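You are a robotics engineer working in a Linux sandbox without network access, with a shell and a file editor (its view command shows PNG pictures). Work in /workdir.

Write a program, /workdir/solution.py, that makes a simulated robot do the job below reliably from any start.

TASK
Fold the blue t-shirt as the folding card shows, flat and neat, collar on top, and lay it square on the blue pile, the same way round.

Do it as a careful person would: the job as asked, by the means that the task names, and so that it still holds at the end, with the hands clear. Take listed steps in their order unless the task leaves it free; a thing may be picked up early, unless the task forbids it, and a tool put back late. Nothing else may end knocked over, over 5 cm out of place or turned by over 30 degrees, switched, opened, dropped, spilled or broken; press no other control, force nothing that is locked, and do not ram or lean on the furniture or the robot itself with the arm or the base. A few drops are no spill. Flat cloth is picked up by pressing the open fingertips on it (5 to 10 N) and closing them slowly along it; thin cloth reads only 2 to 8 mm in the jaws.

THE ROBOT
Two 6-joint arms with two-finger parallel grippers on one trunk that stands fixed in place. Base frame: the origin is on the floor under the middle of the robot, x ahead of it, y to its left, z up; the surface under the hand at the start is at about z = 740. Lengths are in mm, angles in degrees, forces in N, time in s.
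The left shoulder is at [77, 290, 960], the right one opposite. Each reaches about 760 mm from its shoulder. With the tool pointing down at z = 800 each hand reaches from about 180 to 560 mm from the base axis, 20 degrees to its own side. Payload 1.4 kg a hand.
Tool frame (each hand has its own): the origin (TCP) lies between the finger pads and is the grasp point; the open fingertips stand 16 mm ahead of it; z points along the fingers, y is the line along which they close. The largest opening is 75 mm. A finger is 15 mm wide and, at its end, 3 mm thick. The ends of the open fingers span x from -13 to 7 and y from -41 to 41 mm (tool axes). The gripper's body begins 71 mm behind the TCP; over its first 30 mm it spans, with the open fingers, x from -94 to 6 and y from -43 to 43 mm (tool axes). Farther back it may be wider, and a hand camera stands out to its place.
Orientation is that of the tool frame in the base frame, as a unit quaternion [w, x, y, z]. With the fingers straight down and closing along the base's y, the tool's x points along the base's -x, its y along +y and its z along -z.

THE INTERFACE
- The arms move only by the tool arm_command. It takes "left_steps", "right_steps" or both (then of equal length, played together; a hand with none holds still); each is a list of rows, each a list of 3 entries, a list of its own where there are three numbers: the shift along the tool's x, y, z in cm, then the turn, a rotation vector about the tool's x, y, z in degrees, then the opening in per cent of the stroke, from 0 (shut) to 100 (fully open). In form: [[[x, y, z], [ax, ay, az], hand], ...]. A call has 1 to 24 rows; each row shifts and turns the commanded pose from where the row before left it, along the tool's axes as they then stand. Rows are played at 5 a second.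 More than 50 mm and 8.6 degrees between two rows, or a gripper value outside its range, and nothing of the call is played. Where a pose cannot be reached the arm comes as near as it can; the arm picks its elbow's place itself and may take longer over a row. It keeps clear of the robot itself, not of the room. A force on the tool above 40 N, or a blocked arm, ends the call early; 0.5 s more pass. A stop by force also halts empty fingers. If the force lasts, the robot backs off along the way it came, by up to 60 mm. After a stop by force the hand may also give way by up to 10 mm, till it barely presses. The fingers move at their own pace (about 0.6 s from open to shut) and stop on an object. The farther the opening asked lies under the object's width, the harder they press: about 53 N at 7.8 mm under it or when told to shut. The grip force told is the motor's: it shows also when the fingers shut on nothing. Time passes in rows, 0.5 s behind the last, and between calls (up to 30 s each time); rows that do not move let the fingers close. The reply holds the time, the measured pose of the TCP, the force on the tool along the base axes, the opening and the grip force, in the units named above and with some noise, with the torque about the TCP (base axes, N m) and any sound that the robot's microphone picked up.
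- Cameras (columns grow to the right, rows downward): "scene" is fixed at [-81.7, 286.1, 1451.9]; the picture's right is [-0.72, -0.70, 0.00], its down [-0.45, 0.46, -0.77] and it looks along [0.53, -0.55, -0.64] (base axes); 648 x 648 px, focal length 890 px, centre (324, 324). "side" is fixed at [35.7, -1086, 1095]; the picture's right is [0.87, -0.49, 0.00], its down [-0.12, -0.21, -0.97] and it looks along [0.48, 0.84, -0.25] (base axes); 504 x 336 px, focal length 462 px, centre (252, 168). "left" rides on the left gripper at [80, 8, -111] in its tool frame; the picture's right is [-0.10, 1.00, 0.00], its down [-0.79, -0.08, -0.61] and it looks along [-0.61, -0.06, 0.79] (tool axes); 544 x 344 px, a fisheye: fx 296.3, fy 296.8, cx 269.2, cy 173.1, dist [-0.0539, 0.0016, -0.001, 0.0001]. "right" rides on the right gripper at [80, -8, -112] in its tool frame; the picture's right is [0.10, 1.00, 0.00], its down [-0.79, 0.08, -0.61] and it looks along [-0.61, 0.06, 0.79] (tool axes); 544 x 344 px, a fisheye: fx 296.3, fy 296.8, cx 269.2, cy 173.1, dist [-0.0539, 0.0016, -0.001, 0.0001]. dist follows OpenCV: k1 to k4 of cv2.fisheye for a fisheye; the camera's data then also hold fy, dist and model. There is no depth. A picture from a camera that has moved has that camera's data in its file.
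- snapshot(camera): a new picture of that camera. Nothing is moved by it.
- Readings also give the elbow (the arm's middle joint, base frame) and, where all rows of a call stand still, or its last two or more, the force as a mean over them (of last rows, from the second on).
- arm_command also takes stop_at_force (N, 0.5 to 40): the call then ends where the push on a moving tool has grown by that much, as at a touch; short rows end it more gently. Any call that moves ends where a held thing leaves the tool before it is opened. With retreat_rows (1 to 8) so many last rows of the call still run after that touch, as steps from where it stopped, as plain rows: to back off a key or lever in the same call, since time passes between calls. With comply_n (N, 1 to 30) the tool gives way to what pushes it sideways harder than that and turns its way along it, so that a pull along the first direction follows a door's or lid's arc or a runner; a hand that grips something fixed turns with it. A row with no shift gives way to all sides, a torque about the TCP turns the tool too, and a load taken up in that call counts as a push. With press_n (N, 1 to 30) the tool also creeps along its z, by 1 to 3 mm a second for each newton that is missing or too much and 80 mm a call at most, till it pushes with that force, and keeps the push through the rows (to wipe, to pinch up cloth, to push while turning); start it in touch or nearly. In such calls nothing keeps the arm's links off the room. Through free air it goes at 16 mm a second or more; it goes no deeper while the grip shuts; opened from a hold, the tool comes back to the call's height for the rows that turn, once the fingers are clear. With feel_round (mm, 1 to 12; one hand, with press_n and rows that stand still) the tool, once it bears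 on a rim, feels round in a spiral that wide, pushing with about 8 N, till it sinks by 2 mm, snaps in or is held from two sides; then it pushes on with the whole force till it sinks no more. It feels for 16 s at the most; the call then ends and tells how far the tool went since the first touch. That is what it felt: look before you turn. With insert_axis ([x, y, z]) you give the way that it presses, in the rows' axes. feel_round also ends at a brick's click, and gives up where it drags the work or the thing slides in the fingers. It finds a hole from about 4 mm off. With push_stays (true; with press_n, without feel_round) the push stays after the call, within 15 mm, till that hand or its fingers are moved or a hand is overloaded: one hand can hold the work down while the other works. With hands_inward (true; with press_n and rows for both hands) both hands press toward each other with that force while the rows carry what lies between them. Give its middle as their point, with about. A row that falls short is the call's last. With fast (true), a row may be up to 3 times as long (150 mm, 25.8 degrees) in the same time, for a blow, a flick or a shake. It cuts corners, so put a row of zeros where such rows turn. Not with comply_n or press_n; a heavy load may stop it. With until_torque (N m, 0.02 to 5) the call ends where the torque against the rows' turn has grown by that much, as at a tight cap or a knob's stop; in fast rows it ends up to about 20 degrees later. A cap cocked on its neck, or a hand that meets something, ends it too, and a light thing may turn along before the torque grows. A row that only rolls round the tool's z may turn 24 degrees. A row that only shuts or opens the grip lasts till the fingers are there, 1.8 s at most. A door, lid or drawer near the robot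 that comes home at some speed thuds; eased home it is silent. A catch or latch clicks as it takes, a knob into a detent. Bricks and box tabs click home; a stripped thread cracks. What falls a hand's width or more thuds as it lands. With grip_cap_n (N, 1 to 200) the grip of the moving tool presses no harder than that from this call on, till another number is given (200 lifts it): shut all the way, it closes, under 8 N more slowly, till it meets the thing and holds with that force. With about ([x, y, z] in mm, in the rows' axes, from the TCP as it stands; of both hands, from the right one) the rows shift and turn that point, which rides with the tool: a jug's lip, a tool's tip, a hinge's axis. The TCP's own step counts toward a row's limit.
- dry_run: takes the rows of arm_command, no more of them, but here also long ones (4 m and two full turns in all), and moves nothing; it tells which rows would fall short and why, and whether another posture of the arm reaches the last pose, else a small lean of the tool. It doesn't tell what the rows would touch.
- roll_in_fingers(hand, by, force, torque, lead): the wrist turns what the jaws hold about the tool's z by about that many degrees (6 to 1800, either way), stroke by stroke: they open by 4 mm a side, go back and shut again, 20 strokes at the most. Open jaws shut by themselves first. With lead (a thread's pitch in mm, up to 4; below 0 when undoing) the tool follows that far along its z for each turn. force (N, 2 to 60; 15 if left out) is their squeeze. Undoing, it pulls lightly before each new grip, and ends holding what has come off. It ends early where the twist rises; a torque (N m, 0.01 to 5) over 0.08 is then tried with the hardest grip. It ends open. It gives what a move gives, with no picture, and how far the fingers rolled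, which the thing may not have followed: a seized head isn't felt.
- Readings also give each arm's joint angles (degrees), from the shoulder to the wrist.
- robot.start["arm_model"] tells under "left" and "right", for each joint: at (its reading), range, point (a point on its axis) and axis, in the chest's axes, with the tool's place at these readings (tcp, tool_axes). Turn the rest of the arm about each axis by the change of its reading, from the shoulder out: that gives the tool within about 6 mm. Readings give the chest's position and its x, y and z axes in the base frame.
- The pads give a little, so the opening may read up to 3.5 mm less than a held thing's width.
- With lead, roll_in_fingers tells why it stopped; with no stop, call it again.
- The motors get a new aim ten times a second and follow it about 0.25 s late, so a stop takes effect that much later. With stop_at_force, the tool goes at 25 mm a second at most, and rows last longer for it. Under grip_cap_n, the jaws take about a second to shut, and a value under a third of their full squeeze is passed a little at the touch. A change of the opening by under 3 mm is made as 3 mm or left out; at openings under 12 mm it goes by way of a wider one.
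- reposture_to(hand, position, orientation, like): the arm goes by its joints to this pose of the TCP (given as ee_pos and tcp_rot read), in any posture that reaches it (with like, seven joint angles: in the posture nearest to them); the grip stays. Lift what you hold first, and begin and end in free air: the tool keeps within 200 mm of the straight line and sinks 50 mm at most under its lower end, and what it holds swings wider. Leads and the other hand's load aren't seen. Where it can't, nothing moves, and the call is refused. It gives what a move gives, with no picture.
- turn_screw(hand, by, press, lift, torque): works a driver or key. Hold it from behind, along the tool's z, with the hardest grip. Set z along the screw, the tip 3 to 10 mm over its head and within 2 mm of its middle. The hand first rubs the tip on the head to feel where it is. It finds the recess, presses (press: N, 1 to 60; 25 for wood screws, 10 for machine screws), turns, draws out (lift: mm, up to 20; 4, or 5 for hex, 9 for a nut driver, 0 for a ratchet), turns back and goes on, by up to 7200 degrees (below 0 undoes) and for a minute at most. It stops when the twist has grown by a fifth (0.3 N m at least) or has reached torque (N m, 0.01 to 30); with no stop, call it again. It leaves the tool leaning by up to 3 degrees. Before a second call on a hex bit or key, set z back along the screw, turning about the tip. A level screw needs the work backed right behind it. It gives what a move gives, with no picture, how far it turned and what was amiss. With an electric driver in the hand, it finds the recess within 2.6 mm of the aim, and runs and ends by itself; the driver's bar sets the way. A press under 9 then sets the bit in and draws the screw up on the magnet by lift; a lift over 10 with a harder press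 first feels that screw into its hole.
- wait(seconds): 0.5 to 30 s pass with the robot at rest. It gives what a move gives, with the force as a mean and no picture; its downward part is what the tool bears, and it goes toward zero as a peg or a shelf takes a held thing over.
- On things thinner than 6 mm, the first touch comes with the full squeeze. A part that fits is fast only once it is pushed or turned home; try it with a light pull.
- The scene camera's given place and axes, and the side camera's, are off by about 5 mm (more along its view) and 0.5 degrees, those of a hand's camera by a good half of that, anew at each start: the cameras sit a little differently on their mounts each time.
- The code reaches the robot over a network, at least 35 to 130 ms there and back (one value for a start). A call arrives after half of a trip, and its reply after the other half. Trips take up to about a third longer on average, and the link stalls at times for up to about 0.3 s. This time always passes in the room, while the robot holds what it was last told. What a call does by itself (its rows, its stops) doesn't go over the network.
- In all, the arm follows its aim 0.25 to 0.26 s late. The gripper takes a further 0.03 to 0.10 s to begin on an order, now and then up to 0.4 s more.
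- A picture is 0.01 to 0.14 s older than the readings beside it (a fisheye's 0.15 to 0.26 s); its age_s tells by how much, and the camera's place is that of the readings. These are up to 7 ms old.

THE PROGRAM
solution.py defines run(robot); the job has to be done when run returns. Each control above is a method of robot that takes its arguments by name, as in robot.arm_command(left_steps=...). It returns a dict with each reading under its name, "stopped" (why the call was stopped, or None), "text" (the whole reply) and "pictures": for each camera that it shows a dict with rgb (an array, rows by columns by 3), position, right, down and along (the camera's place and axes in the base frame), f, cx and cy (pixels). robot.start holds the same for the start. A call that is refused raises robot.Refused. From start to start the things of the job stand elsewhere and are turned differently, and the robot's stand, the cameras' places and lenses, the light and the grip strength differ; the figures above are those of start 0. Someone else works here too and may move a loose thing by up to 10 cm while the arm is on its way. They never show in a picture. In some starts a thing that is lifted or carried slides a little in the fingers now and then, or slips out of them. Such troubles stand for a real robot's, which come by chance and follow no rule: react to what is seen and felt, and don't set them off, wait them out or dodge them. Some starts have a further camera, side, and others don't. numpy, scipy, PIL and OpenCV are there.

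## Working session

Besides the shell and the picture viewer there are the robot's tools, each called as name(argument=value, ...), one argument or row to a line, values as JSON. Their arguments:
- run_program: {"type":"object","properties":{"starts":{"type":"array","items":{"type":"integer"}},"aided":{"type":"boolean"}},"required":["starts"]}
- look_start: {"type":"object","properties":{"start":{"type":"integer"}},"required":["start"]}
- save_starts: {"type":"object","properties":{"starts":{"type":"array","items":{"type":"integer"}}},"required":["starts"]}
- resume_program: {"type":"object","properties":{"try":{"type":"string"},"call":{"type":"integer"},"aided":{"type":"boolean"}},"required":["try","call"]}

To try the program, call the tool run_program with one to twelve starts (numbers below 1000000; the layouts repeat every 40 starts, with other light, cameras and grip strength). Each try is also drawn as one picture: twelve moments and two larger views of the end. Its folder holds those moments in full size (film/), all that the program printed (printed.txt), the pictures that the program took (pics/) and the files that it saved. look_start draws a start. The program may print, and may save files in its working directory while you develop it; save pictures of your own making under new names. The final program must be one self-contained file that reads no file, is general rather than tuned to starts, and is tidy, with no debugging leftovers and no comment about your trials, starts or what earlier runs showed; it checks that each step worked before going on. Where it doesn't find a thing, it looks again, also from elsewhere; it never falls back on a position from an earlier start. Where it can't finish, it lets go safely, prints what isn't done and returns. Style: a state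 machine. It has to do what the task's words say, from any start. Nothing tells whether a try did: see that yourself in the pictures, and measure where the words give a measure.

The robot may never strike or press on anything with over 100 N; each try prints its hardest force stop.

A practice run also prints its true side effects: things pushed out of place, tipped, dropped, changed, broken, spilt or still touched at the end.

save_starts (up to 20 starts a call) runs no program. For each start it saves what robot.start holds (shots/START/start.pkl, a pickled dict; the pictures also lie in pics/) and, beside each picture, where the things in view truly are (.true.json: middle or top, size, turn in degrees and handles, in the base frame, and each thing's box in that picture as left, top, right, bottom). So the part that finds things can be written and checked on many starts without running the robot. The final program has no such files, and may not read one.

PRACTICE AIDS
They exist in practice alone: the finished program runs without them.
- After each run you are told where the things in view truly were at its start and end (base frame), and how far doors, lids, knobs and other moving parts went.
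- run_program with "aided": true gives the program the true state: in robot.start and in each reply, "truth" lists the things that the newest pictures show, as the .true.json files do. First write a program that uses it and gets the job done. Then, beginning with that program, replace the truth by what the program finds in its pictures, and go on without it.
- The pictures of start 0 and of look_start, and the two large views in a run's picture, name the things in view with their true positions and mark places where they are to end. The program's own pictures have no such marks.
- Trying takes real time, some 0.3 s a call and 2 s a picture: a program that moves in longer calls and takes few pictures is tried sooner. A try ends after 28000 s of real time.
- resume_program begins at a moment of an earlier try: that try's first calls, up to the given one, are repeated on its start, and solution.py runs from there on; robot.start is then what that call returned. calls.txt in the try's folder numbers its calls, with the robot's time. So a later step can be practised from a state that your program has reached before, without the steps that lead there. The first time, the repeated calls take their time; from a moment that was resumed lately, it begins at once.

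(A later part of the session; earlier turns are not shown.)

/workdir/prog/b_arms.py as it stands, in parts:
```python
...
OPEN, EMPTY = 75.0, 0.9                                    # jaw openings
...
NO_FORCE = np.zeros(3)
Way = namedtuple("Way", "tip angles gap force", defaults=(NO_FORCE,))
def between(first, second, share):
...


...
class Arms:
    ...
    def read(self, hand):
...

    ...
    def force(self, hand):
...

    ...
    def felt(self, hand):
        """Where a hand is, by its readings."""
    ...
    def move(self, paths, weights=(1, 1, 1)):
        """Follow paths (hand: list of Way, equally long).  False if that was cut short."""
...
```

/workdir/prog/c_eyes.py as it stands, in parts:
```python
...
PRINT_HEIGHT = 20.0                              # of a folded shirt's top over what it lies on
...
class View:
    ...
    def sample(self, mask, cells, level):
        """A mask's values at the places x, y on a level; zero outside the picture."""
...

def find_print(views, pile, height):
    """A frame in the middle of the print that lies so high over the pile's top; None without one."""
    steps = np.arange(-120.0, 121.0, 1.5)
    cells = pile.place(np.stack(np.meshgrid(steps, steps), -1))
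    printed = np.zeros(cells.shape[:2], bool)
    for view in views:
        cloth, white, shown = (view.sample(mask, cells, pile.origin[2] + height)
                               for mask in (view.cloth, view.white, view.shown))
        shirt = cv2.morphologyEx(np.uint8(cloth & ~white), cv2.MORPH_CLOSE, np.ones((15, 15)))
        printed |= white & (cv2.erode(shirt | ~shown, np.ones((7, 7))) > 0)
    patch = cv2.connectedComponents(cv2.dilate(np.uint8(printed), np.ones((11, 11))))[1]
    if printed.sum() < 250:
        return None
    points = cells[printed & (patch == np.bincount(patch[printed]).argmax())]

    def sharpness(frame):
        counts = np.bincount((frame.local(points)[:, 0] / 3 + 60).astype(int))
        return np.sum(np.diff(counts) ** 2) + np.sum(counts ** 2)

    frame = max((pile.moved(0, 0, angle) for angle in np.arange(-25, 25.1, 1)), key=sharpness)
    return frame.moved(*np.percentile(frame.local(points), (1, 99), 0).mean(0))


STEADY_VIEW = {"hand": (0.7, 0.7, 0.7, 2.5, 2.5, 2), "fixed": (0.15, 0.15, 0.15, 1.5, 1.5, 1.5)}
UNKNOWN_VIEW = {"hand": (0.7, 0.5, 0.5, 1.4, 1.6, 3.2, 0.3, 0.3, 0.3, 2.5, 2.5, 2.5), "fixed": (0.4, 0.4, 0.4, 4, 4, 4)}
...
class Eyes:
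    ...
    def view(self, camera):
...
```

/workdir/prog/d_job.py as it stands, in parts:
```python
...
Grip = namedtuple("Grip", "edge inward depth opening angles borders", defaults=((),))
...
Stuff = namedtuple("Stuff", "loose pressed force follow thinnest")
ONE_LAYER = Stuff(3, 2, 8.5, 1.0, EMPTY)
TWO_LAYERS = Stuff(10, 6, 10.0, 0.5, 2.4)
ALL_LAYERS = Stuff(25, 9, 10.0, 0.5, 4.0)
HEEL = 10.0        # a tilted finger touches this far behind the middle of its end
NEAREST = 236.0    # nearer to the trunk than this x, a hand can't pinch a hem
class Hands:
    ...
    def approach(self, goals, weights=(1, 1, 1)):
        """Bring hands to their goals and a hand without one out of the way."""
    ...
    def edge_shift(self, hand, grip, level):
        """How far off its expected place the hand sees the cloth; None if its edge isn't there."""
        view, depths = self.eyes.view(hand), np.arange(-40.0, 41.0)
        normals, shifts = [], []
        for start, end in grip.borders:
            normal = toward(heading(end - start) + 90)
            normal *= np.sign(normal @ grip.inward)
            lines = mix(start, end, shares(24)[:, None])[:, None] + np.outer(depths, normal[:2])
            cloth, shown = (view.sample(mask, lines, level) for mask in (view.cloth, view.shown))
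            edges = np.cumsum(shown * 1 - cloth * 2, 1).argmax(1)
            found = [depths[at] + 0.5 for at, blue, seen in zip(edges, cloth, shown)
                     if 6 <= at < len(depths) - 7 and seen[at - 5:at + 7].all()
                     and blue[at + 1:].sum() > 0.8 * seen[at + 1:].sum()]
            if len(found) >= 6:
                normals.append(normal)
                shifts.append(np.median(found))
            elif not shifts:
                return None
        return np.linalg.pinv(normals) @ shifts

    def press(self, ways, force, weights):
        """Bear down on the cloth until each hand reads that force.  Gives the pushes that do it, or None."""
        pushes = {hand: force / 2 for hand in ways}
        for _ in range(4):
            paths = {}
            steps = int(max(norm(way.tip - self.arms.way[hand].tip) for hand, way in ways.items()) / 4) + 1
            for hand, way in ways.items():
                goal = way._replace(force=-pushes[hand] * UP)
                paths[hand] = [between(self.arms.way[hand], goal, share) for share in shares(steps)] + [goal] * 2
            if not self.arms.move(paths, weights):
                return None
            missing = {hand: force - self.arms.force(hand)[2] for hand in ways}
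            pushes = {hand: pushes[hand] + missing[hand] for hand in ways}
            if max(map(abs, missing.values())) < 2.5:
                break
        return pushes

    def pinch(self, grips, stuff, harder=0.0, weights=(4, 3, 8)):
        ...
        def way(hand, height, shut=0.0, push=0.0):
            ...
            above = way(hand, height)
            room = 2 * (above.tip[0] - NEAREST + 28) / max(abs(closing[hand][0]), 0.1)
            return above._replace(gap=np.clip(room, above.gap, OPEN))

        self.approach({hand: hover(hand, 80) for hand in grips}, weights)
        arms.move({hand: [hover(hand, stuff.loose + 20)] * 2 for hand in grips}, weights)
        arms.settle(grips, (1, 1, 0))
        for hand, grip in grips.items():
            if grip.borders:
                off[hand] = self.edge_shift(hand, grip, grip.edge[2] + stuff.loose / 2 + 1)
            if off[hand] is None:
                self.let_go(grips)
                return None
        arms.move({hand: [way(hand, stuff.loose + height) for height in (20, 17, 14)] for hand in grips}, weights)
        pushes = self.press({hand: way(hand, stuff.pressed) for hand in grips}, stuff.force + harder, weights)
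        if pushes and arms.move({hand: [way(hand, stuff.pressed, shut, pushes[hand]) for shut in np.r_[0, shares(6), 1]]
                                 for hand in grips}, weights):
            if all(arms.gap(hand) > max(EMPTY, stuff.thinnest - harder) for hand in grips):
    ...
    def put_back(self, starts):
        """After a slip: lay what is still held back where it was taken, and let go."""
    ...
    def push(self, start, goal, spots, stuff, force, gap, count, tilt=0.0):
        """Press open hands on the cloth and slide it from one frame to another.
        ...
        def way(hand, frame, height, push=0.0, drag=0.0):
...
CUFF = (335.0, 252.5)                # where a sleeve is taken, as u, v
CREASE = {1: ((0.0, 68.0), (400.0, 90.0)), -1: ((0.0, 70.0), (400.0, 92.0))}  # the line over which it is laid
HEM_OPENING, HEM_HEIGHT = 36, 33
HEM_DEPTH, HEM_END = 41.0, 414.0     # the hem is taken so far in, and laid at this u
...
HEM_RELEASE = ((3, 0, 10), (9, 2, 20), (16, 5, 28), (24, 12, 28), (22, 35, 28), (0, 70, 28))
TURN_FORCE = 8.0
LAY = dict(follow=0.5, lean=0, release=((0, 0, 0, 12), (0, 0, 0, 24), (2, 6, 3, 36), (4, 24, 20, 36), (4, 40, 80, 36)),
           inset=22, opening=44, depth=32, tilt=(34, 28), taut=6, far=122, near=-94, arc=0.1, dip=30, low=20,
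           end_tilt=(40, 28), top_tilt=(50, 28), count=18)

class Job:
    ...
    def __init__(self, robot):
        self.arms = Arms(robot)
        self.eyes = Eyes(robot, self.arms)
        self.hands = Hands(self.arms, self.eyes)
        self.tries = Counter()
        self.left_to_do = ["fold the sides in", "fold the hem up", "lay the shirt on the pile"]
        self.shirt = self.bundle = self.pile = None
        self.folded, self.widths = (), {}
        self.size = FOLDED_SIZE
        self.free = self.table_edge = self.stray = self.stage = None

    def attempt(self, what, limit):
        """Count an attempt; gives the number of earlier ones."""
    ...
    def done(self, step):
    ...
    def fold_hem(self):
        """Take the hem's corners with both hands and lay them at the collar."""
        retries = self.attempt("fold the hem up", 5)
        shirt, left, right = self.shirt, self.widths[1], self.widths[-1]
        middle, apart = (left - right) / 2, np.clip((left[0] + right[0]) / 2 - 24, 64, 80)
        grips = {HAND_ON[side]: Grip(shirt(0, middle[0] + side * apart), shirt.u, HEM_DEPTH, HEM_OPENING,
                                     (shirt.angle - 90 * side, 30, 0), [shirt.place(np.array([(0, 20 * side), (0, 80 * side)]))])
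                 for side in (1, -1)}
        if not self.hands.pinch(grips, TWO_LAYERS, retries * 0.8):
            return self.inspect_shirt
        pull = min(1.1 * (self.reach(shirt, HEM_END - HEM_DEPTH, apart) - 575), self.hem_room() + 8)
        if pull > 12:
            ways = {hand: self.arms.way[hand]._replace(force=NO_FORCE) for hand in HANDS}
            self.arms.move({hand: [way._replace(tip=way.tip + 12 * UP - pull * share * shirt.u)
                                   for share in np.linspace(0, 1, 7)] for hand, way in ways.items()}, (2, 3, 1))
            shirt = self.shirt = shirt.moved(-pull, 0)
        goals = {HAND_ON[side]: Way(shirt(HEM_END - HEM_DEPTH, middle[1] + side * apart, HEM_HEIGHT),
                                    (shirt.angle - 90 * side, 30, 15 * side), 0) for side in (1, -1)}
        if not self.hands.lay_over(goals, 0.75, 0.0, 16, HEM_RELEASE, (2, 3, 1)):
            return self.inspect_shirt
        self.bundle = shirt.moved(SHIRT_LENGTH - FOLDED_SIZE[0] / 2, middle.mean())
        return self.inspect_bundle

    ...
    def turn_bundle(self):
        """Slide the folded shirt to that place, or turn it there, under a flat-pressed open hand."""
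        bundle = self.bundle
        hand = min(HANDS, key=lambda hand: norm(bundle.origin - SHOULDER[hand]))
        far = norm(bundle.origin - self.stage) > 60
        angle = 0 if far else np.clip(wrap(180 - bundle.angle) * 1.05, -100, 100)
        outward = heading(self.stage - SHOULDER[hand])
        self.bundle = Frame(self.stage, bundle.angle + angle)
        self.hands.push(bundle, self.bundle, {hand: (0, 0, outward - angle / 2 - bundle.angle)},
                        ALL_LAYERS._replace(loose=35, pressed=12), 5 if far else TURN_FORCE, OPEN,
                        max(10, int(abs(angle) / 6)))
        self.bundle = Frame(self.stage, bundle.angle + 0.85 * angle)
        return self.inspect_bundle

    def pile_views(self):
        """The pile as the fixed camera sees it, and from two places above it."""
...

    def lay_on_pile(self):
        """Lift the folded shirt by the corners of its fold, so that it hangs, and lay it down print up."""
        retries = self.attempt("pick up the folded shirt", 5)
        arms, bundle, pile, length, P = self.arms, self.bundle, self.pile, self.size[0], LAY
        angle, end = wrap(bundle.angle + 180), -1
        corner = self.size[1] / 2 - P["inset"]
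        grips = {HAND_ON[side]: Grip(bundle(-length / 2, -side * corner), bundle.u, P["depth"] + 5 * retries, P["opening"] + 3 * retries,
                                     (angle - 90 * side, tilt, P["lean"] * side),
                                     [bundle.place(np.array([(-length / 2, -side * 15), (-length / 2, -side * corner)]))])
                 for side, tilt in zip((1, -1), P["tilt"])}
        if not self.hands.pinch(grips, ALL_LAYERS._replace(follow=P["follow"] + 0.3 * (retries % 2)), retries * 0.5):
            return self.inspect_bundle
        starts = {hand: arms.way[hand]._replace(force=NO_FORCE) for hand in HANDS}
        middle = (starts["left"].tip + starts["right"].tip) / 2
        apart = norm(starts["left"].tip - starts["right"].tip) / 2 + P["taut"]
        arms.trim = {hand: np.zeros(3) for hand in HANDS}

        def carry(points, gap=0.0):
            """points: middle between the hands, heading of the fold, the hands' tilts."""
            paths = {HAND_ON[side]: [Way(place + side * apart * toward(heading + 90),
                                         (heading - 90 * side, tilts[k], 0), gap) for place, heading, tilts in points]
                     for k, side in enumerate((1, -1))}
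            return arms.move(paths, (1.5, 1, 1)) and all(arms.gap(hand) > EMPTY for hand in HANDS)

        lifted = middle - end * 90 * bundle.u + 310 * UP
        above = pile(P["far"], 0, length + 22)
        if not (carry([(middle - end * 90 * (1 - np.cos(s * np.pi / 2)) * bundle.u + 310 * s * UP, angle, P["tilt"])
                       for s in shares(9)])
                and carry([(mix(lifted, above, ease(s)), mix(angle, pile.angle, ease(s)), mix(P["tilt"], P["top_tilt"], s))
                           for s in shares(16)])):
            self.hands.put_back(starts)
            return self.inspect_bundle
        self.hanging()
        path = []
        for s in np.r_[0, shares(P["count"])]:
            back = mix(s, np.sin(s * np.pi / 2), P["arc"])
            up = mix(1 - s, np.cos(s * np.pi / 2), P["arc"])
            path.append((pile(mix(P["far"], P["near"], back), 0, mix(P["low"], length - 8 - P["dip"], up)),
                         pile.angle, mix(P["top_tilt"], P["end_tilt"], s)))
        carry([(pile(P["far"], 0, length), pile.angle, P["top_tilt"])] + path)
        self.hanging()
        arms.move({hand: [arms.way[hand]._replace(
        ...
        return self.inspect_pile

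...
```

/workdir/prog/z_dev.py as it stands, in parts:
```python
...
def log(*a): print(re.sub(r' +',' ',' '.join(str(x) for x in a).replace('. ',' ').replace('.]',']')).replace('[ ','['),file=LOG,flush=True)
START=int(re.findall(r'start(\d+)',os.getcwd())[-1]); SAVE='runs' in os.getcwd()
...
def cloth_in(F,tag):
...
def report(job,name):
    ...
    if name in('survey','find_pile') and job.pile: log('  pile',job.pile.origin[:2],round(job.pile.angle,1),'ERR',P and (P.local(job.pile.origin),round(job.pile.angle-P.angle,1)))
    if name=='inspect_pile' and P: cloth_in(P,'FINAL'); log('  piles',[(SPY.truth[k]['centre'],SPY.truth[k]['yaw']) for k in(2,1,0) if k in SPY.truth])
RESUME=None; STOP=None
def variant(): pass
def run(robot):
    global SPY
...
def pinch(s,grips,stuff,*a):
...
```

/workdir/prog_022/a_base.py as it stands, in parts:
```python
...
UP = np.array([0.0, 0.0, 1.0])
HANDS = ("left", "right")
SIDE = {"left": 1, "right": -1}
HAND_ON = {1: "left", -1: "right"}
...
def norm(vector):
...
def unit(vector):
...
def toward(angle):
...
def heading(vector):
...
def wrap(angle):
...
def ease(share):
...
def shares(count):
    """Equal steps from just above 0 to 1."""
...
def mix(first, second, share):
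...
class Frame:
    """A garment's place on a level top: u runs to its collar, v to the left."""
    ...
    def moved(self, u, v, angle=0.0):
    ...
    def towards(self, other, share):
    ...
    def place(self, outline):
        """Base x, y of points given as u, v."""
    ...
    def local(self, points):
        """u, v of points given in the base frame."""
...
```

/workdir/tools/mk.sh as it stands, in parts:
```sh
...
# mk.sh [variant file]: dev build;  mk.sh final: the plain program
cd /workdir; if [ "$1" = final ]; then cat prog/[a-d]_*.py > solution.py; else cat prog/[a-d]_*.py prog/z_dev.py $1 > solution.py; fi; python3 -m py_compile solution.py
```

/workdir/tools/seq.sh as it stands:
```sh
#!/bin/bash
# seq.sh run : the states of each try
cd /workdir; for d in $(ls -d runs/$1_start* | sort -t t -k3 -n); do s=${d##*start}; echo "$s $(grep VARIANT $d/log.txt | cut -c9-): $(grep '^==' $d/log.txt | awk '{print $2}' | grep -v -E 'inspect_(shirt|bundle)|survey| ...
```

```bash
cd /workdir; cp -r prog prog_024; python3 - <<'E'
p='prog/c_eyes.py'; s=open(p).read()
a=s.index('def find_print'); b=s.index('STEADY_VIEW = ')
s=s[:a]+'''def find_print(view, pile):
    """u, v and turn of the print on the shirt that was laid on the pile; None if there is none."""
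    steps = np.arange(-120.0, 121.0, 1.5)
    cells = pile.place(np.stack(np.meshgrid(steps, steps), -1))
    cloth, white, shown = (view.sample(mask, cells, pile.origin[2] + PRINT_HEIGHT)
                           for mask in (view.cloth, view.white, view.shown))
    shirt = cv2.morphologyEx(np.uint8(cloth & ~white), cv2.MORPH_CLOSE, np.ones((15, 15)))
    printed = white & (cv2.erode(shirt | ~shown, np.ones((7, 7))) > 0)
    if printed.sum() < 250:
        return None
    patch = cv2.connectedComponents(cv2.dilate(np.uint8(printed), np.ones((11, 11))))[1]
    points = cells[printed & (patch == np.bincount(patch[printed]).argmax())]

    def line_contrast(angle):
        counts = np.bincount((pile.moved(0, 0, angle).local(points)[:, 0] / 3 + 60).astype(int))
        return np.sum(np.diff(counts) ** 2) + np.sum(counts ** 2)

    frame = pile.moved(0, 0, max(range(-25, 26), key=line_contrast))
    middle = frame(*np.percentile(frame.local(points), (1, 99), 0).mean(0))
    return np.r_[pile.local(middle), frame.angle - pile.angle]


'''+s[b:]
open(p,'w').write(s)

p='prog/d_job.py'; s=open(p).read()
def rep(a,b):
    global s
    assert s.count(a)==1,a
    s=s.replace(a,b)
rep('''ONE_LAYER = Stuff(3, 2, 8.5, 1.0, EMPTY)
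TWO_LAYERS = Stuff(10, 6, 10.0, 0.5, 2.4)
ALL_LAYERS = Stuff(25, 9, 10.0, 0.5, 4.0)
''','''ONE_LAYER = Stuff(3, -1, 8.5, 1.0, EMPTY)
TWO_LAYERS = Stuff(10, -1, 10.0, 0.5, 2.4)
ALL_LAYERS = Stuff(25, 1, 10.0, 0.5, 3.0)
TOUCH = 2.0        # the push with which a hand first settles on the cloth
''')
rep("normal *= np.sign(normal @ grip.inward)","normal *= np.sign(normal[:2] @ ((grip.edge + grip.depth * grip.inward)[:2] - start))")
a=s.index('        pushes = {hand: force / 2 for hand in ways}'); b=s.index('            missing = {hand: force')
s=s[:a]+'''        def bear(pushes, steps, rest):
            goals = {hand: way._replace(force=-pushes[hand] * UP) for hand, way in ways.items()}
            return self.arms.move({hand: [between(self.arms.way[hand], goal, share) for share in shares(steps)]
                                   + [goal] * rest for hand, goal in goals.items()}, weights)

        descent = max(norm(way.tip - self.arms.way[hand].tip) for hand, way in ways.items())
        if not bear({hand: TOUCH for hand in ways}, int(descent / 5) + 1, 0):
            return None
        pushes = {hand: min(force - self.arms.force(hand)[2], force / 2) + TOUCH / 2 for hand in ways}
        for _ in range(4):
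            if not bear(pushes, 2, 2):
                return None
'''+s[b:]
rep("grip.edge[2] + stuff.loose / 2 + 1)","grip.edge[2] + min(stuff.loose / 2 + 1, 6))")
rep('''        middle, apart = (left - right) / 2, np.clip((left[0] + right[0]) / 2 - 24, 64, 80)
        grips = {HAND_ON[side]: Grip(shirt(0, middle[0] + side * apart), shirt.u, HEM_DEPTH, HEM_OPENING,
                                     (shirt.angle - 90 * side, 30, 0), [shirt.place(np.array([(0, 20 * side), (0, 80 * side)]))])
                 for side in (1, -1)}
        if not self.hands.pinch(grips, TWO_LAYERS, retries * 0.8):
            return self.inspect_shirt
''','''        middle, apart = (left - right) / 2, np.clip((left[0] + right[0]) / 2 - 24, 50, 80)
        tilt = 30 + 0.6 * max(66 - apart, 0)
        grips = {}
        for side in (1, -1):
            width = self.widths[side][0]
            borders = np.array([[(0, 20), (0, width - 8)], [(12, width), (70, width)]]) * [1, side]
            grips[HAND_ON[side]] = Grip(shirt(0, middle[0] + side * apart), shirt.u, HEM_DEPTH, HEM_OPENING,
                                        (shirt.angle - 90 * side, tilt, 0), shirt.place(borders))
        if not self.hands.pinch(grips, TWO_LAYERS, retries * 0.8):
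            return self.inspect_shirt
        apart = norm(self.arms.way["left"].tip - self.arms.way["right"].tip) / 2
''')
rep("(shirt.angle - 90 * side, 30, 15 * side), 0)","(shirt.angle - 90 * side, tilt, 15 * side), 0)")
rep("            if grip.borders:\n","            if len(grip.borders):\n")
a=s.index('    def lay_on_pile(self):'); b=s.index('def run(robot)')
s=s[:a]+'''    def lay_on_pile(self):
        """Lift the folded shirt by the corners of its fold, so that it hangs, and lay it down print up."""
        retries = self.attempt("pick up the folded shirt", 5)
        arms, bundle, pile, length, P = self.arms, self.bundle, self.pile, self.size[0], LAY
        fold, width = -length / 2, self.size[1] / 2
        grips = {}
        for side, tilt in zip((1, -1), P["tilt"]):
            borders = np.array([[(fold, 15), (fold, width - 22)], [(fold + 25, width), (fold + 80, width)]]) * [1, -side]
            grips[HAND_ON[side]] = Grip(bundle(fold, -side * (width - P["inset"])), bundle.u, P["depth"], P["opening"],
                                        (wrap(bundle.angle + 180) - 90 * side, tilt, 0), bundle.place(borders))
        if not self.hands.pinch(grips, ALL_LAYERS._replace(follow=P["follow"]), retries * 0.5):
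            return self.inspect_bundle
        starts = {hand: arms.way[hand]._replace(force=NO_FORCE) for hand in HANDS}
        tips = np.array([arms.felt(hand).tip for hand in HANDS])
        middle = (starts["left"].tip + starts["right"].tip) / 2
        held = Frame(tips.mean(0), heading(bundle(length / 2, 0) - tips.mean(0)))
        ahead = held.local(tips)[0, 0]
        apart = norm(starts["left"].tip - starts["right"].tip) / 2 + P["taut"]
        angle = wrap(held.angle + 180)
        arms.trim = {hand: np.zeros(3) for hand in HANDS}

        def carry(points):
            """points: middle between the hands, way to the collar, heading, the hands' tilts."""
            paths = {HAND_ON[side]: [Way(place + side * (apart * toward(heading + 90) + ahead * unit(along)),
                                         (heading - 90 * side, tilts[k], 0), 0) for place, along, heading, tilts in points]
                     for k, side in enumerate((1, -1))}
            return arms.move(paths, (1.5, 1, 1)) and all(arms.gap(hand) > EMPTY for hand in HANDS)

        lifted = middle + 90 * held.u + 310 * UP
        above = pile(P["far"], 0, length + 22)
        if not (carry([(middle + 90 * (1 - np.cos(s * np.pi / 2)) * held.u + 310 * s * UP, mix(held.u, -UP, s), angle, P["tilt"])
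                       for s in shares(9)])
                and carry([(mix(lifted, above, ease(s)), -UP, mix(angle, pile.angle, ease(s)), mix(P["tilt"], P["top_tilt"], s))
                           for s in shares(16)])):
            self.hands.put_back(starts)
            return self.inspect_bundle
        self.hanging()
        path = []
        for s in np.r_[0, shares(P["count"])]:
            back = mix(s, np.sin(s * np.pi / 2), P["arc"])
            up = mix(1 - s, np.cos(s * np.pi / 2), P["arc"])
            path.append((pile(mix(P["far"], P["near"], back), 0, mix(P["low"], length - 8 - P["dip"], up)),
                         mix(-UP, pile.u, s), pile.angle, mix(P["top_tilt"], P["end_tilt"], s)))
        carry([(pile(P["far"], 0, length), -UP, pile.angle, P["top_tilt"])] + path)
        self.hanging()
        arms.move({hand: [arms.way[hand]._replace(
            tip=arms.way[hand].tip - back * pile.u + out * SIDE[hand] * pile.v + up * UP, gap=gap)
            for back, out, up, gap in P["release"]]
            for hand in HANDS}, (1.5, 1, 1))
        return self.inspect_pile

    def hanging(self):
        pass

    def inspect_pile(self):
        """See by its print whether the shirt lies square on the pile."""
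        self.attempt("lay the shirt square on the pile", 6)
        self.hands.approach({})
        found = [find_print(view, self.pile) for view in self.pile_views()[1:]]
        found = [place for place in found if place is not None]
        if not found:
            return self.inspect_pile
        u, v, angle = np.mean(found, 0)
        self.top = self.pile.moved(u, v, angle)
        collar = self.pile.local(self.top(PRINT_TO_NECK, 0))[1]
        if max(abs(v), abs(collar)) > SQUARE and self.tries["square up"] < 3:
            return self.square_up
        if max(abs(v), abs(collar)) < 20:
            self.done("lay the shirt on the pile")
        return None

    def square_up(self):
        """Slide the upper half of the shirt into line under a lightly pressed open hand."""
        self.attempt("square up", 3)
        top, pile = self.top, self.pile
        u, v = pile.local(top.origin)
        goal = top.towards(pile.moved(u + 4, 0), SQ["gain"])
        slack = unit(goal(SQ["at"], 0) - top(SQ["at"], 0)) * SQ["slack"]
        self.hands.push(top, Frame(goal.origin + slack, goal.angle, goal.origin[2]),
                        {HAND_ON[int(np.sign(pile.origin[1]))]: (SQ["at"], 0, 90 * -np.sign(pile.origin[1]))},
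                        ALL_LAYERS._replace(loose=35, pressed=6), SQ["force"], OPEN, 8)
        return self.inspect_pile


'''+s[b:]
rep("inset=22, opening=44, depth=32,","inset=24, opening=58, depth=34,")
rep("taut=6,","taut=4,")
rep("TURN_FORCE = 8.0\n","TURN_FORCE = 8.0\nPRINT_TO_NECK, SQUARE = 119.0, 9.0\nSQ = dict(gain=1.1, slack=6, at=45, force=5)\n")
rep("self.shirt = self.bundle = self.pile = None","self.shirt = self.bundle = self.pile = self.top = None")
rep("ALL_LAYERS._replace(loose=35, pressed=12), 5 if far","ALL_LAYERS._replace(loose=35, pressed=6), 5 if far")
rep("CREASE = {1: ((0.0, 68.0), (400.0, 90.0)), -1: ((0.0, 70.0), (400.0, 92.0))}","CREASE = {1: ((0.0, 69.0), (400.0, 88.0)), -1: ((0.0, 71.0), (400.0, 90.0))}")
open(p,'w').write(s)
p='prog/z_dev.py'; s=open(p).read()
rep("    if name=='inspect_pile' and P: cloth_in(P,'FINAL');","    if name=='inspect_pile' and job.top: log('  print',job.pile.local(job.top.origin).round(),round(job.top.angle-job.pile.angle,1),'neck',job.pile.local(job.top(119,0)).round())\n    if name=='inspect_pile' and P: cloth_in(P,'FINAL');")
open(p,'w').write(s)
E
sed -i '/F=find_print/d; /if F and os.environ/d' tools/top.py
cat > var/v25.py <<'E'
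PLAN={0:(0,0),3:(0,1),7:(1,0),17:(1,1),23:(0,0),24:(1,0),25:(0,1),28:(1,1),29:(1,0),34:(0,1),38:(0,0),4:(1,1)}
def variant():
    global HEM_OPENING,HEM_DEPTH,HEM_HEIGHT,TWO_LAYERS
    a,b=PLAN[START]; log('VARIANT',a,b)
    if a==1: HEM_OPENING,HEM_DEPTH,HEM_HEIGHT=44,36.,30; TWO_LAYERS=Stuff(10,-1,10.,1.,2.0)
    if b==1: LAY.update(depth=40,follow=0.9,opening=62,near=-92); SQ.update(force=7)
E
tools/mk.sh var/v25.py
```

```text
(no output)
```

run_program(
  starts=[0,3,7,17,23,24,25,28,29,34,38,4],
  aided=true,
)

```text
start 0: the program ran to its end; ended at 203 s after 117 calls; force stops 0; side effects: none; picture: runs/025_start0/film.png
truly, at the start (base frame, mm): blue t-shirt middle [465.0, -4.0, 742.0], its own corners (two of the hem, then the upper outer ends) [[268.0, -211.0, 742.0], [207.0, 117.0, 742.0], [531.0, 265.0, 743.0], [625.0, -231.0, 743.0]], the middle of its top edge [664.0, 34.0, 742.0], 100% lying open; folded blue t-shirt middle [312.0, -438.0, 792.0], turned -84.0 degrees; folded blue t-shirt middle [324.0, -433.0, 771.0], turned -83.0 degrees; folded blue t-shirt middle [318.0, -431.0, 750.0], turned -85.0 degrees
truly, at the end (base frame, mm): blue t-shirt middle [289.0, -441.0, 818.0], its own corners (two of the hem, then the upper outer ends) [[352.0, -392.0, 815.0], [352.0, -497.0, 819.0], [335.0, -375.0, 824.0], [351.0, -480.0, 825.0]], the middle of its top edge [402.0, -420.0, 804.0], 25% lying open; folded blue t-shirt middle [312.0, -438.0, 792.0], turned -84.0 degrees; folded blue t-shirt middle [324.0, -433.0, 771.0], turned -83.0 degrees; folded blue t-shirt middle [318.0, -431.0, 750.0], turned -85.0 degrees; folding card middle [608.0, -539.0, 873.0], turned -100.0 degrees; grey tote middle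 [596.0, 600.0, 777.0], turned 0.0 degrees

start 3: the program ran to its end; ended at 231 s after 129 calls; force stops 0; side effects: none; picture: runs/025_start3/film.png
truly, at the start (base frame, mm): blue t-shirt middle [425.0, 40.0, 742.0], its own corners (two of the hem, then the upper outer ends) [[196.0, -131.0, 742.0], [191.0, 202.0, 742.0], [534.0, 293.0, 742.0], [544.0, -210.0, 743.0]], the middle of its top edge [628.0, 43.0, 742.0], 100% lying open; folded blue t-shirt middle [378.0, -363.0, 792.0], turned -109.0 degrees; folded blue t-shirt middle [386.0, -370.0, 771.0], turned -107.0 degrees; folded blue t-shirt middle [382.0, -361.0, 750.0], turned -110.0 degrees
truly, at the end (base frame, mm): blue t-shirt middle [359.0, -356.0, 819.0], its own corners (two of the hem, then the upper outer ends) [[442.0, -325.0, 823.0], [396.0, -416.0, 804.0], [415.0, -313.0, 819.0], [395.0, -434.0, 828.0]], the middle of its top edge [462.0, -398.0, 804.0], 26% lying open; folded blue t-shirt middle [378.0, -363.0, 792.0], turned -109.0 degrees; folded blue t-shirt middle [386.0, -370.0, 771.0], turned -107.0 degrees; folded blue t-shirt middle [382.0, -361.0, 750.0], turned -110.0 degrees; folding card middle [699.0, -444.0, 873.0], turned -83.0 degrees

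start 7: the program ran to its end; ended at 249 s after 141 calls; force stops 0; side effects: none; picture: runs/025_start7/film.png
truly, at the start (base frame, mm): blue t-shirt middle [447.0, 48.0, 742.0], its own corners (two of the hem, then the upper outer ends) [[206.0, -104.0, 742.0], [226.0, 228.0, 742.0], [576.0, 294.0, 743.0], [547.0, -210.0, 743.0]], the middle of its top edge [650.0, 37.0, 742.0], 100% lying open; folded blue t-shirt middle [323.0, -371.0, 792.0], turned -87.0 degrees; folded blue t-shirt middle [336.0, -370.0, 771.0], turned -86.0 degrees; folded blue t-shirt middle [330.0, -367.0, 750.0], turned -89.0 degrees
truly, at the end (base frame, mm): blue t-shirt middle [301.0, -362.0, 813.0], its own corners (two of the hem, then the upper outer ends) [[359.0, -259.0, 787.0], [381.0, -415.0, 818.0], [339.0, -310.0, 810.0], [363.0, -407.0, 828.0]], the middle of its top edge [408.0, -361.0, 804.0], 28% lying open; folded blue t-shirt middle [323.0, -371.0, 792.0], turned -87.0 degrees; folded blue t-shirt middle [336.0, -370.0, 771.0], turned -86.0 degrees; folded blue t-shirt middle [330.0, -367.0, 750.0], turned -89.0 degrees

start 17: the program ran to its end; ended at 230 s after 128 calls; force stops 0; side effects: none; picture: runs/025_start17/film.png
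truly, at the start (base frame, mm): blue t-shirt middle [438.0, 39.0, 742.0], its own corners (two of the hem, then the upper outer ends) [[205.0, -126.0, 742.0], [208.0, 207.0, 742.0], [555.0, 290.0, 743.0], [550.0, -215.0, 743.0]], the middle of its top edge [641.0, 37.0, 742.0], 100% lying open; folded blue t-shirt middle [318.0, -428.0, 792.0], turned -90.0 degrees; folded blue t-shirt middle [331.0, -429.0, 771.0], turned -89.0 degrees; folded blue t-shirt middle [322.0, -426.0, 750.0], turned -92.0 degrees
truly, at the end (base frame, mm): blue t-shirt middle [297.0, -437.0, 820.0], its own corners (two of the hem, then the upper outer ends) [[360.0, -382.0, 814.0], [386.0, -489.0, 805.0], [366.0, -399.0, 820.0], [350.0, -488.0, 833.0]], the middle of its top edge [401.0, -437.0, 804.0], 25% lying open; folded blue t-shirt middle [318.0, -428.0, 792.0], turned -90.0 degrees; folded blue t-shirt middle [331.0, -429.0, 771.0], turned -89.0 degrees; folded blue t-shirt middle [322.0, -426.0, 750.0], turned -92.0 degrees; folding card middle [636.0, -526.0, 873.0], turned -73.0 degrees

start 23: the program ran to its end; ended at 261 s after 152 calls; force stops 0; side effects: none; picture: runs/025_start23/film.png
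truly, at the start (base frame, mm): blue t-shirt middle [435.0, 44.0, 742.0], its own corners (two of the hem, then the upper outer ends) [[188.0, -99.0, 742.0], [221.0, 233.0, 742.0], [574.0, 284.0, 743.0], [524.0, -218.0, 743.0]], the middle of its top edge [637.0, 24.0, 742.0], 100% lying open; folded blue t-shirt middle [300.0, -420.0, 792.0], turned -84.0 degrees; folded blue t-shirt middle [313.0, -416.0, 771.0], turned -83.0 degrees; folded blue t-shirt middle [306.0, -413.0, 750.0], turned -85.0 degrees
truly, at the end (base frame, mm): blue t-shirt middle [280.0, -435.0, 815.0], its own corners (two of the hem, then the upper outer ends) [[346.0, -362.0, 804.0], [352.0, -501.0, 818.0], [352.0, -391.0, 804.0], [317.0, -490.0, 827.0]], the middle of its top edge [403.0, -421.0, 804.0], 29% lying open; folded blue t-shirt middle [300.0, -421.0, 792.0], turned -84.0 degrees; folded blue t-shirt middle [313.0, -416.0, 771.0], turned -83.0 degrees; folded blue t-shirt middle [306.0, -413.0, 750.0], turned -85.0 degrees; folding card middle [634.0, -498.0, 873.0], turned -73.0 degrees

start 24: the program ran to its end; ended at 249 s after 139 calls; force stops 0; side effects: none; picture: runs/025_start24/film.png
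truly, at the start (base frame, mm): blue t-shirt middle [433.0, 17.0, 742.0], its own corners (two of the hem, then the upper outer ends) [[215.0, -166.0, 742.0], [190.0, 166.0, 742.0], [528.0, 278.0, 743.0], [567.0, -226.0, 743.0]], the middle of its top edge [635.0, 33.0, 742.0], 100% lying open; folded blue t-shirt middle [335.0, -365.0, 792.0], turned -71.0 degrees; folded blue t-shirt middle [346.0, -364.0, 771.0], turned -70.0 degrees; folded blue t-shirt middle [338.0, -359.0, 750.0], turned -72.0 degrees
truly, at the end (base frame, mm): blue t-shirt middle [318.0, -380.0, 816.0], its own corners (two of the hem, then the upper outer ends) [[378.0, -297.0, 804.0], [405.0, -418.0, 819.0], [354.0, -310.0, 828.0], [378.0, -427.0, 829.0]], the middle of its top edge [424.0, -335.0, 804.0], 27% lying open; folded blue t-shirt middle [335.0, -365.0, 792.0], turned -71.0 degrees; folded blue t-shirt middle [346.0, -364.0, 771.0], turned -70.0 degrees; folded blue t-shirt middle [338.0, -359.0, 750.0], turned -72.0 degrees

start 25: the program ran to its end; ended at 209 s after 115 calls; force stops 0; side effects: none; picture: runs/025_start25/film.png
truly, at the start (base frame, mm): blue t-shirt middle [444.0, 54.0, 742.0], its own corners (two of the hem, then the upper outer ends) [[211.0, -110.0, 742.0], [215.0, 223.0, 742.0], [559.0, 304.0, 741.0], [556.0, -200.0, 743.0]], the middle of its top edge [647.0, 52.0, 742.0], 100% lying open; folded blue t-shirt middle [330.0, -392.0, 792.0], turned -86.0 degrees; folded blue t-shirt middle [343.0, -389.0, 771.0], turned -85.0 degrees; folded blue t-shirt middle [337.0, -386.0, 750.0], turned -87.0 degrees
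truly, at the end (base frame, mm): blue t-shirt middle [307.0, -391.0, 819.0], its own corners (two of the hem, then the upper outer ends) [[370.0, -313.0, 812.0], [388.0, -420.0, 817.0], [345.0, -324.0, 825.0], [367.0, -446.0, 839.0]], the middle of its top edge [411.0, -379.0, 804.0], 24% lying open; folded blue t-shirt middle [330.0, -391.0, 792.0], turned -86.0 degrees; folded blue t-shirt middle [343.0, -389.0, 771.0], turned -85.0 degrees; folded blue t-shirt middle [337.0, -386.0, 750.0], turned -87.0 degrees

start 28: the program ran to its end; ended at 218 s after 127 calls; force stops 0; side effects: none; picture: runs/025_start28/film.png
truly, at the start (base frame, mm): blue t-shirt middle [426.0, 15.0, 742.0], its own corners (two of the hem, then the upper outer ends) [[203.0, -163.0, 742.0], [187.0, 170.0, 742.0], [528.0, 273.0, 743.0], [553.0, -231.0, 743.0]], the middle of its top edge [629.0, 25.0, 742.0], 100% lying open; folded blue t-shirt middle [316.0, -370.0, 792.0], turned -100.0 degrees; folded blue t-shirt middle [325.0, -380.0, 771.0], turned -98.0 degrees; folded blue t-shirt middle [320.0, -374.0, 750.0], turned -101.0 degrees
truly, at the end (base frame, mm): blue t-shirt middle [298.0, -372.0, 815.0], its own corners (two of the hem, then the upper outer ends) [[387.0, -293.0, 818.0], [343.0, -461.0, 821.0], [348.0, -332.0, 811.0], [341.0, -425.0, 829.0]], the middle of its top edge [412.0, -396.0, 804.0], 29% lying open; folded blue t-shirt middle [316.0, -370.0, 792.0], turned -99.0 degrees; folded blue t-shirt middle [325.0, -380.0, 771.0], turned -98.0 degrees; folded blue t-shirt middle [320.0, -374.0, 750.0], turned -101.0 degrees; folding card middle [610.0, -514.0, 873.0], turned -92.0 degrees

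start 29: the program ran to its end; ended at 233 s after 141 calls; force stops 0; side effects: none; picture: runs/025_start29/film.png
truly, at the start (base frame, mm): blue t-shirt middle [461.0, 54.0, 742.0], its own corners (two of the hem, then the upper outer ends) [[244.0, -130.0, 742.0], [217.0, 202.0, 742.0], [555.0, 315.0, 743.0], [596.0, -188.0, 743.0]], the middle of its top edge [663.0, 70.0, 742.0], 100% lying open; folded blue t-shirt middle [315.0, -375.0, 792.0], turned -92.0 degrees; folded blue t-shirt middle [325.0, -378.0, 771.0], turned -91.0 degrees; folded blue t-shirt middle [319.0, -374.0, 750.0], turned -94.0 degrees
truly, at the end (base frame, mm): blue t-shirt middle [298.0, -384.0, 817.0], its own corners (two of the hem, then the upper outer ends) [[369.0, -329.0, 809.0], [367.0, -455.0, 808.0], [368.0, -358.0, 803.0], [347.0, -440.0, 825.0]], the middle of its top edge [420.0, -391.0, 804.0], 28% lying open; folded blue t-shirt middle [315.0, -375.0, 792.0], turned -92.0 degrees; folded blue t-shirt middle [325.0, -378.0, 771.0], turned -91.0 degrees; folded blue t-shirt middle [319.0, -374.0, 750.0], turned -94.0 degrees; folding card middle [660.0, -470.0, 873.0], turned -79.0 degrees

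start 34: the program ran to its end; ended at 244 s after 142 calls; force stops 0; side effects: none; picture: runs/025_start34/film.png
truly, at the start (base frame, mm): blue t-shirt middle [436.0, 66.0, 742.0], its own corners (two of the hem, then the upper outer ends) [[203.0, -99.0, 742.0], [206.0, 234.0, 742.0], [553.0, 317.0, 743.0], [549.0, -188.0, 743.0]], the middle of its top edge [639.0, 64.0, 742.0], 100% lying open; folded blue t-shirt middle [301.0, -439.0, 792.0], turned -93.0 degrees; folded blue t-shirt middle [311.0, -443.0, 771.0], turned -92.0 degrees; folded blue t-shirt middle [305.0, -439.0, 750.0], turned -94.0 degrees
truly, at the end (base frame, mm): blue t-shirt middle [281.0, -441.0, 817.0], its own corners (two of the hem, then the upper outer ends) [[339.0, -381.0, 815.0], [352.0, -484.0, 810.0], [325.0, -387.0, 822.0], [328.0, -502.0, 830.0]], the middle of its top edge [391.0, -447.0, 804.0], 25% lying open; folded blue t-shirt middle [301.0, -439.0, 792.0], turned -93.0 degrees; folded blue t-shirt middle [311.0, -443.0, 771.0], turned -92.0 degrees; folded blue t-shirt middle [305.0, -439.0, 750.0], turned -94.0 degrees; folding card middle [652.0, -481.0, 873.0], turned -79.0 degrees

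start 38: the program ran to its end; ended at 243 s after 139 calls; force stops 0; side effects: none; picture: runs/025_start38/film.png
truly, at the start (base frame, mm): blue t-shirt middle [416.0, 92.0, 742.0], its own corners (two of the hem, then the upper outer ends) [[196.0, -90.0, 742.0], [174.0, 243.0, 742.0], [514.0, 352.0, 743.0], [548.0, -152.0, 743.0]], the middle of its top edge [618.0, 106.0, 742.0], 100% lying open; folded blue t-shirt middle [302.0, -366.0, 792.0], turned -83.0 degrees; folded blue t-shirt middle [314.0, -361.0, 771.0], turned -82.0 degrees; folded blue t-shirt middle [307.0, -358.0, 750.0], turned -85.0 degrees
truly, at the end (base frame, mm): blue t-shirt middle [291.0, -356.0, 811.0], its own corners (two of the hem, then the upper outer ends) [[337.0, -238.0, 742.0], [355.0, -446.0, 806.0], [352.0, -328.0, 809.0], [382.0, -330.0, 803.0]], the middle of its top edge [409.0, -361.0, 804.0], 33% lying open; folded blue t-shirt middle [301.0, -366.0, 792.0], turned -83.0 degrees; folded blue t-shirt middle [314.0, -361.0, 771.0], turned -82.0 degrees; folded blue t-shirt middle [307.0, -358.0, 750.0], turned -85.0 degrees; folding card middle [675.0, -441.0, 873.0], turned -92.0 degrees

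start 4: the program ran to its end; ended at 252 s after 141 calls; force stops 0; side effects: none; picture: runs/025_start4/film.png
truly, at the start (base frame, mm): blue t-shirt middle [440.0, 88.0, 742.0], its own corners (two of the hem, then the upper outer ends) [[255.0, -129.0, 742.0], [175.0, 194.0, 742.0], [491.0, 361.0, 743.0], [612.0, -129.0, 743.0]], the middle of its top edge [637.0, 137.0, 742.0], 100% lying open; folded blue t-shirt middle [352.0, -346.0, 792.0], turned -79.0 degrees; folded blue t-shirt middle [364.0, -340.0, 771.0], turned -78.0 degrees; folded blue t-shirt middle [357.0, -336.0, 750.0], turned -81.0 degrees
truly, at the end (base frame, mm): blue t-shirt middle [324.0, -358.0, 814.0], its own corners (two of the hem, then the upper outer ends) [[364.0, -278.0, 803.0], [391.0, -427.0, 818.0], [373.0, -298.0, 808.0], [379.0, -419.0, 819.0]], the middle of its top edge [445.0, -333.0, 804.0], 28% lying open; folded blue t-shirt middle [352.0, -346.0, 792.0], turned -79.0 degrees; folded blue t-shirt middle [364.0, -340.0, 771.0], turned -78.0 degrees; folded blue t-shirt middle [357.0, -336.0, 750.0], turned -81.0 degrees; folding card middle [624.0, -478.0, 873.0], turned -92.0 degrees
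```

```bash
cd /workdir; tools/seq.sh 025; for s in 0 3 7 17 23 24 25 28 29 34 38 4; do echo -n "$s: "; grep -E "^ print|T FINAL" runs/025_start$s/log.txt | sed -E 's/ T FINAL.*neck (\[[^]]*\]).*top/ T\1 top/; s/ print / P/; s/neck/n/' | tr '\n' ' '; echo; done; python3 tools/top.py v/a1.png $(for s in 0 3 7 17 23 24 25 28 29 34 38 4; do echo 025:$s; done)
```

```text
0 0 0: sidex2 hem turnx3 lay ip   [0!] neck [91 8 2] corners [[-112 -68] [91 -82] [85 90] [-116 74]] top 40
3 0 1: sidex2 make_room hem turnx3 lay ip   [1!] neck [91 -6 2] corners [[79 -94] [90 85] [-111 82] [-110 -79]] top 43
4 1 1: sidex2 make_room hem turnx3 lay ip square_up ip   [1!] neck [94 -5 2] corners [[-116 -79] [76 -105] [85 73] [-126 77]] top 38
7 1 0: sidex2 make_room hem turnx3 lay ip square_up ip   [0!] neck [85 6 2] corners [[-107 -72] [81 -80] [80 96] [-126 81]] top 38
17 1 1: sidex2 make_room hem turnx3 lay ip   [0!] neck [83 -9 2] corners [[-111 -76] [74 -108] [81 82] [-111 71]] top 43
23 0 0: sidex2 tuck_in hem turnx3 lay ip square_up ip square_up ip   [0!] neck [102 -11 2] corners [[-109 -85] [86 -111] [101 71] [-123 64]] top 43
24 1 0: sidex2 make_room hem turnx3 lay ip square_up ip   [0!] neck [94 -1 2] corners [[-120 -82] [83 -100] [87 80] [-112 77]] top 38
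25 0 1: sidex2 hem turnx3 lay ip   [0!] neck [82 6 2] corners [[-106 -74] [85 -83] [71 96] [-118 70]] top 43
28 1 1: sidex2 make_room hem turnx3 lay ip   [0!] neck [99 -11 2] corners [[93 -101] [92 80] [-107 79] [-116 -82]] top 36
29 1 0: sidex2 tuck_in hem turnx3 lay ip square_up ip   [0!] neck [105 -12 2] corners [[87 -111] [100 80] [-108 76] [-118 -81]] top 39
34 0 1: sidex2 make_room hem turnx3 lay ip square_up ip   [0!] neck [90 -3 2] corners [[-105 -84] [82 -91] [81 87] [-113 72]] top 37
38 0 0: sidex2 make_room hem turnx3 lay ip square_up ip   [1!] neck [108 -8 2] corners [[-102 -77] [84 -107] [81 119] [-103 87]] top 38
0:  P[-18 5] 0.5 n [101 6]  T[91, 8, 2] top 40 
3:  P[-21 -2] 1.5 n [98 1]  T[91, -6, 2] top 43 
7:  P[-29 23] 2.0 n [90 27]  T[79, 23, 2] top 43  P[-24 1] 2.5 n [95 6]  T[85, 6, 2] top 38 
17:  P[-20 -3] -2.5 n [99 -8]  T[83, -9, 2] top 43 
23:  P[-16 -13] -1.0 n [103 -15]  T[101, -17, 2] top 40  P[-13 -8] -1.0 n [106 -10]  T[102, -13, 2] top 43  P[-12 -7] -0.5 n [107 -8]  T[102, -11, 2] top 43 
24:  P[-25 7] 3.5 n [94 14]  T[90, 8, 2] top 37  P[-24 -3] 5.0 n [95 7]  T[94, -1, 2] top 38 
25:  P[-21 4] 1.5 n [98 7]  T[82, 6, 2] top 43 
28:  P[-14 -6] -1.0 n [105 -8]  T[99, -11, 2] top 36 
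29:  P[-15 -10] -5.5 n [103 -21]  T[102, -18, 2] top 39  P[-16 -6] -1.0 n [103 -8]  T[105, -12, 2] top 39 
34:  P[-26 -7] -1.0 n [93 -9]  T[85, -8, 2] top 37  P[-28 -3] -0.5 n [91 -4]  T[90, -3, 2] top 37 
38:  P[-21 -19] -1.0 n [98 -21]  T[99, -25, 2] top 38  P[-14 -3] -1.0 n [105 -5]  T[108, -8, 2] top 38 
4:  P[-27 12] -1.0 n [92 10]  T[90, 6, 3] top 37  P[-24 -2] 0.0 n [95 -2]  T[94, -5, 2] top 38 
```

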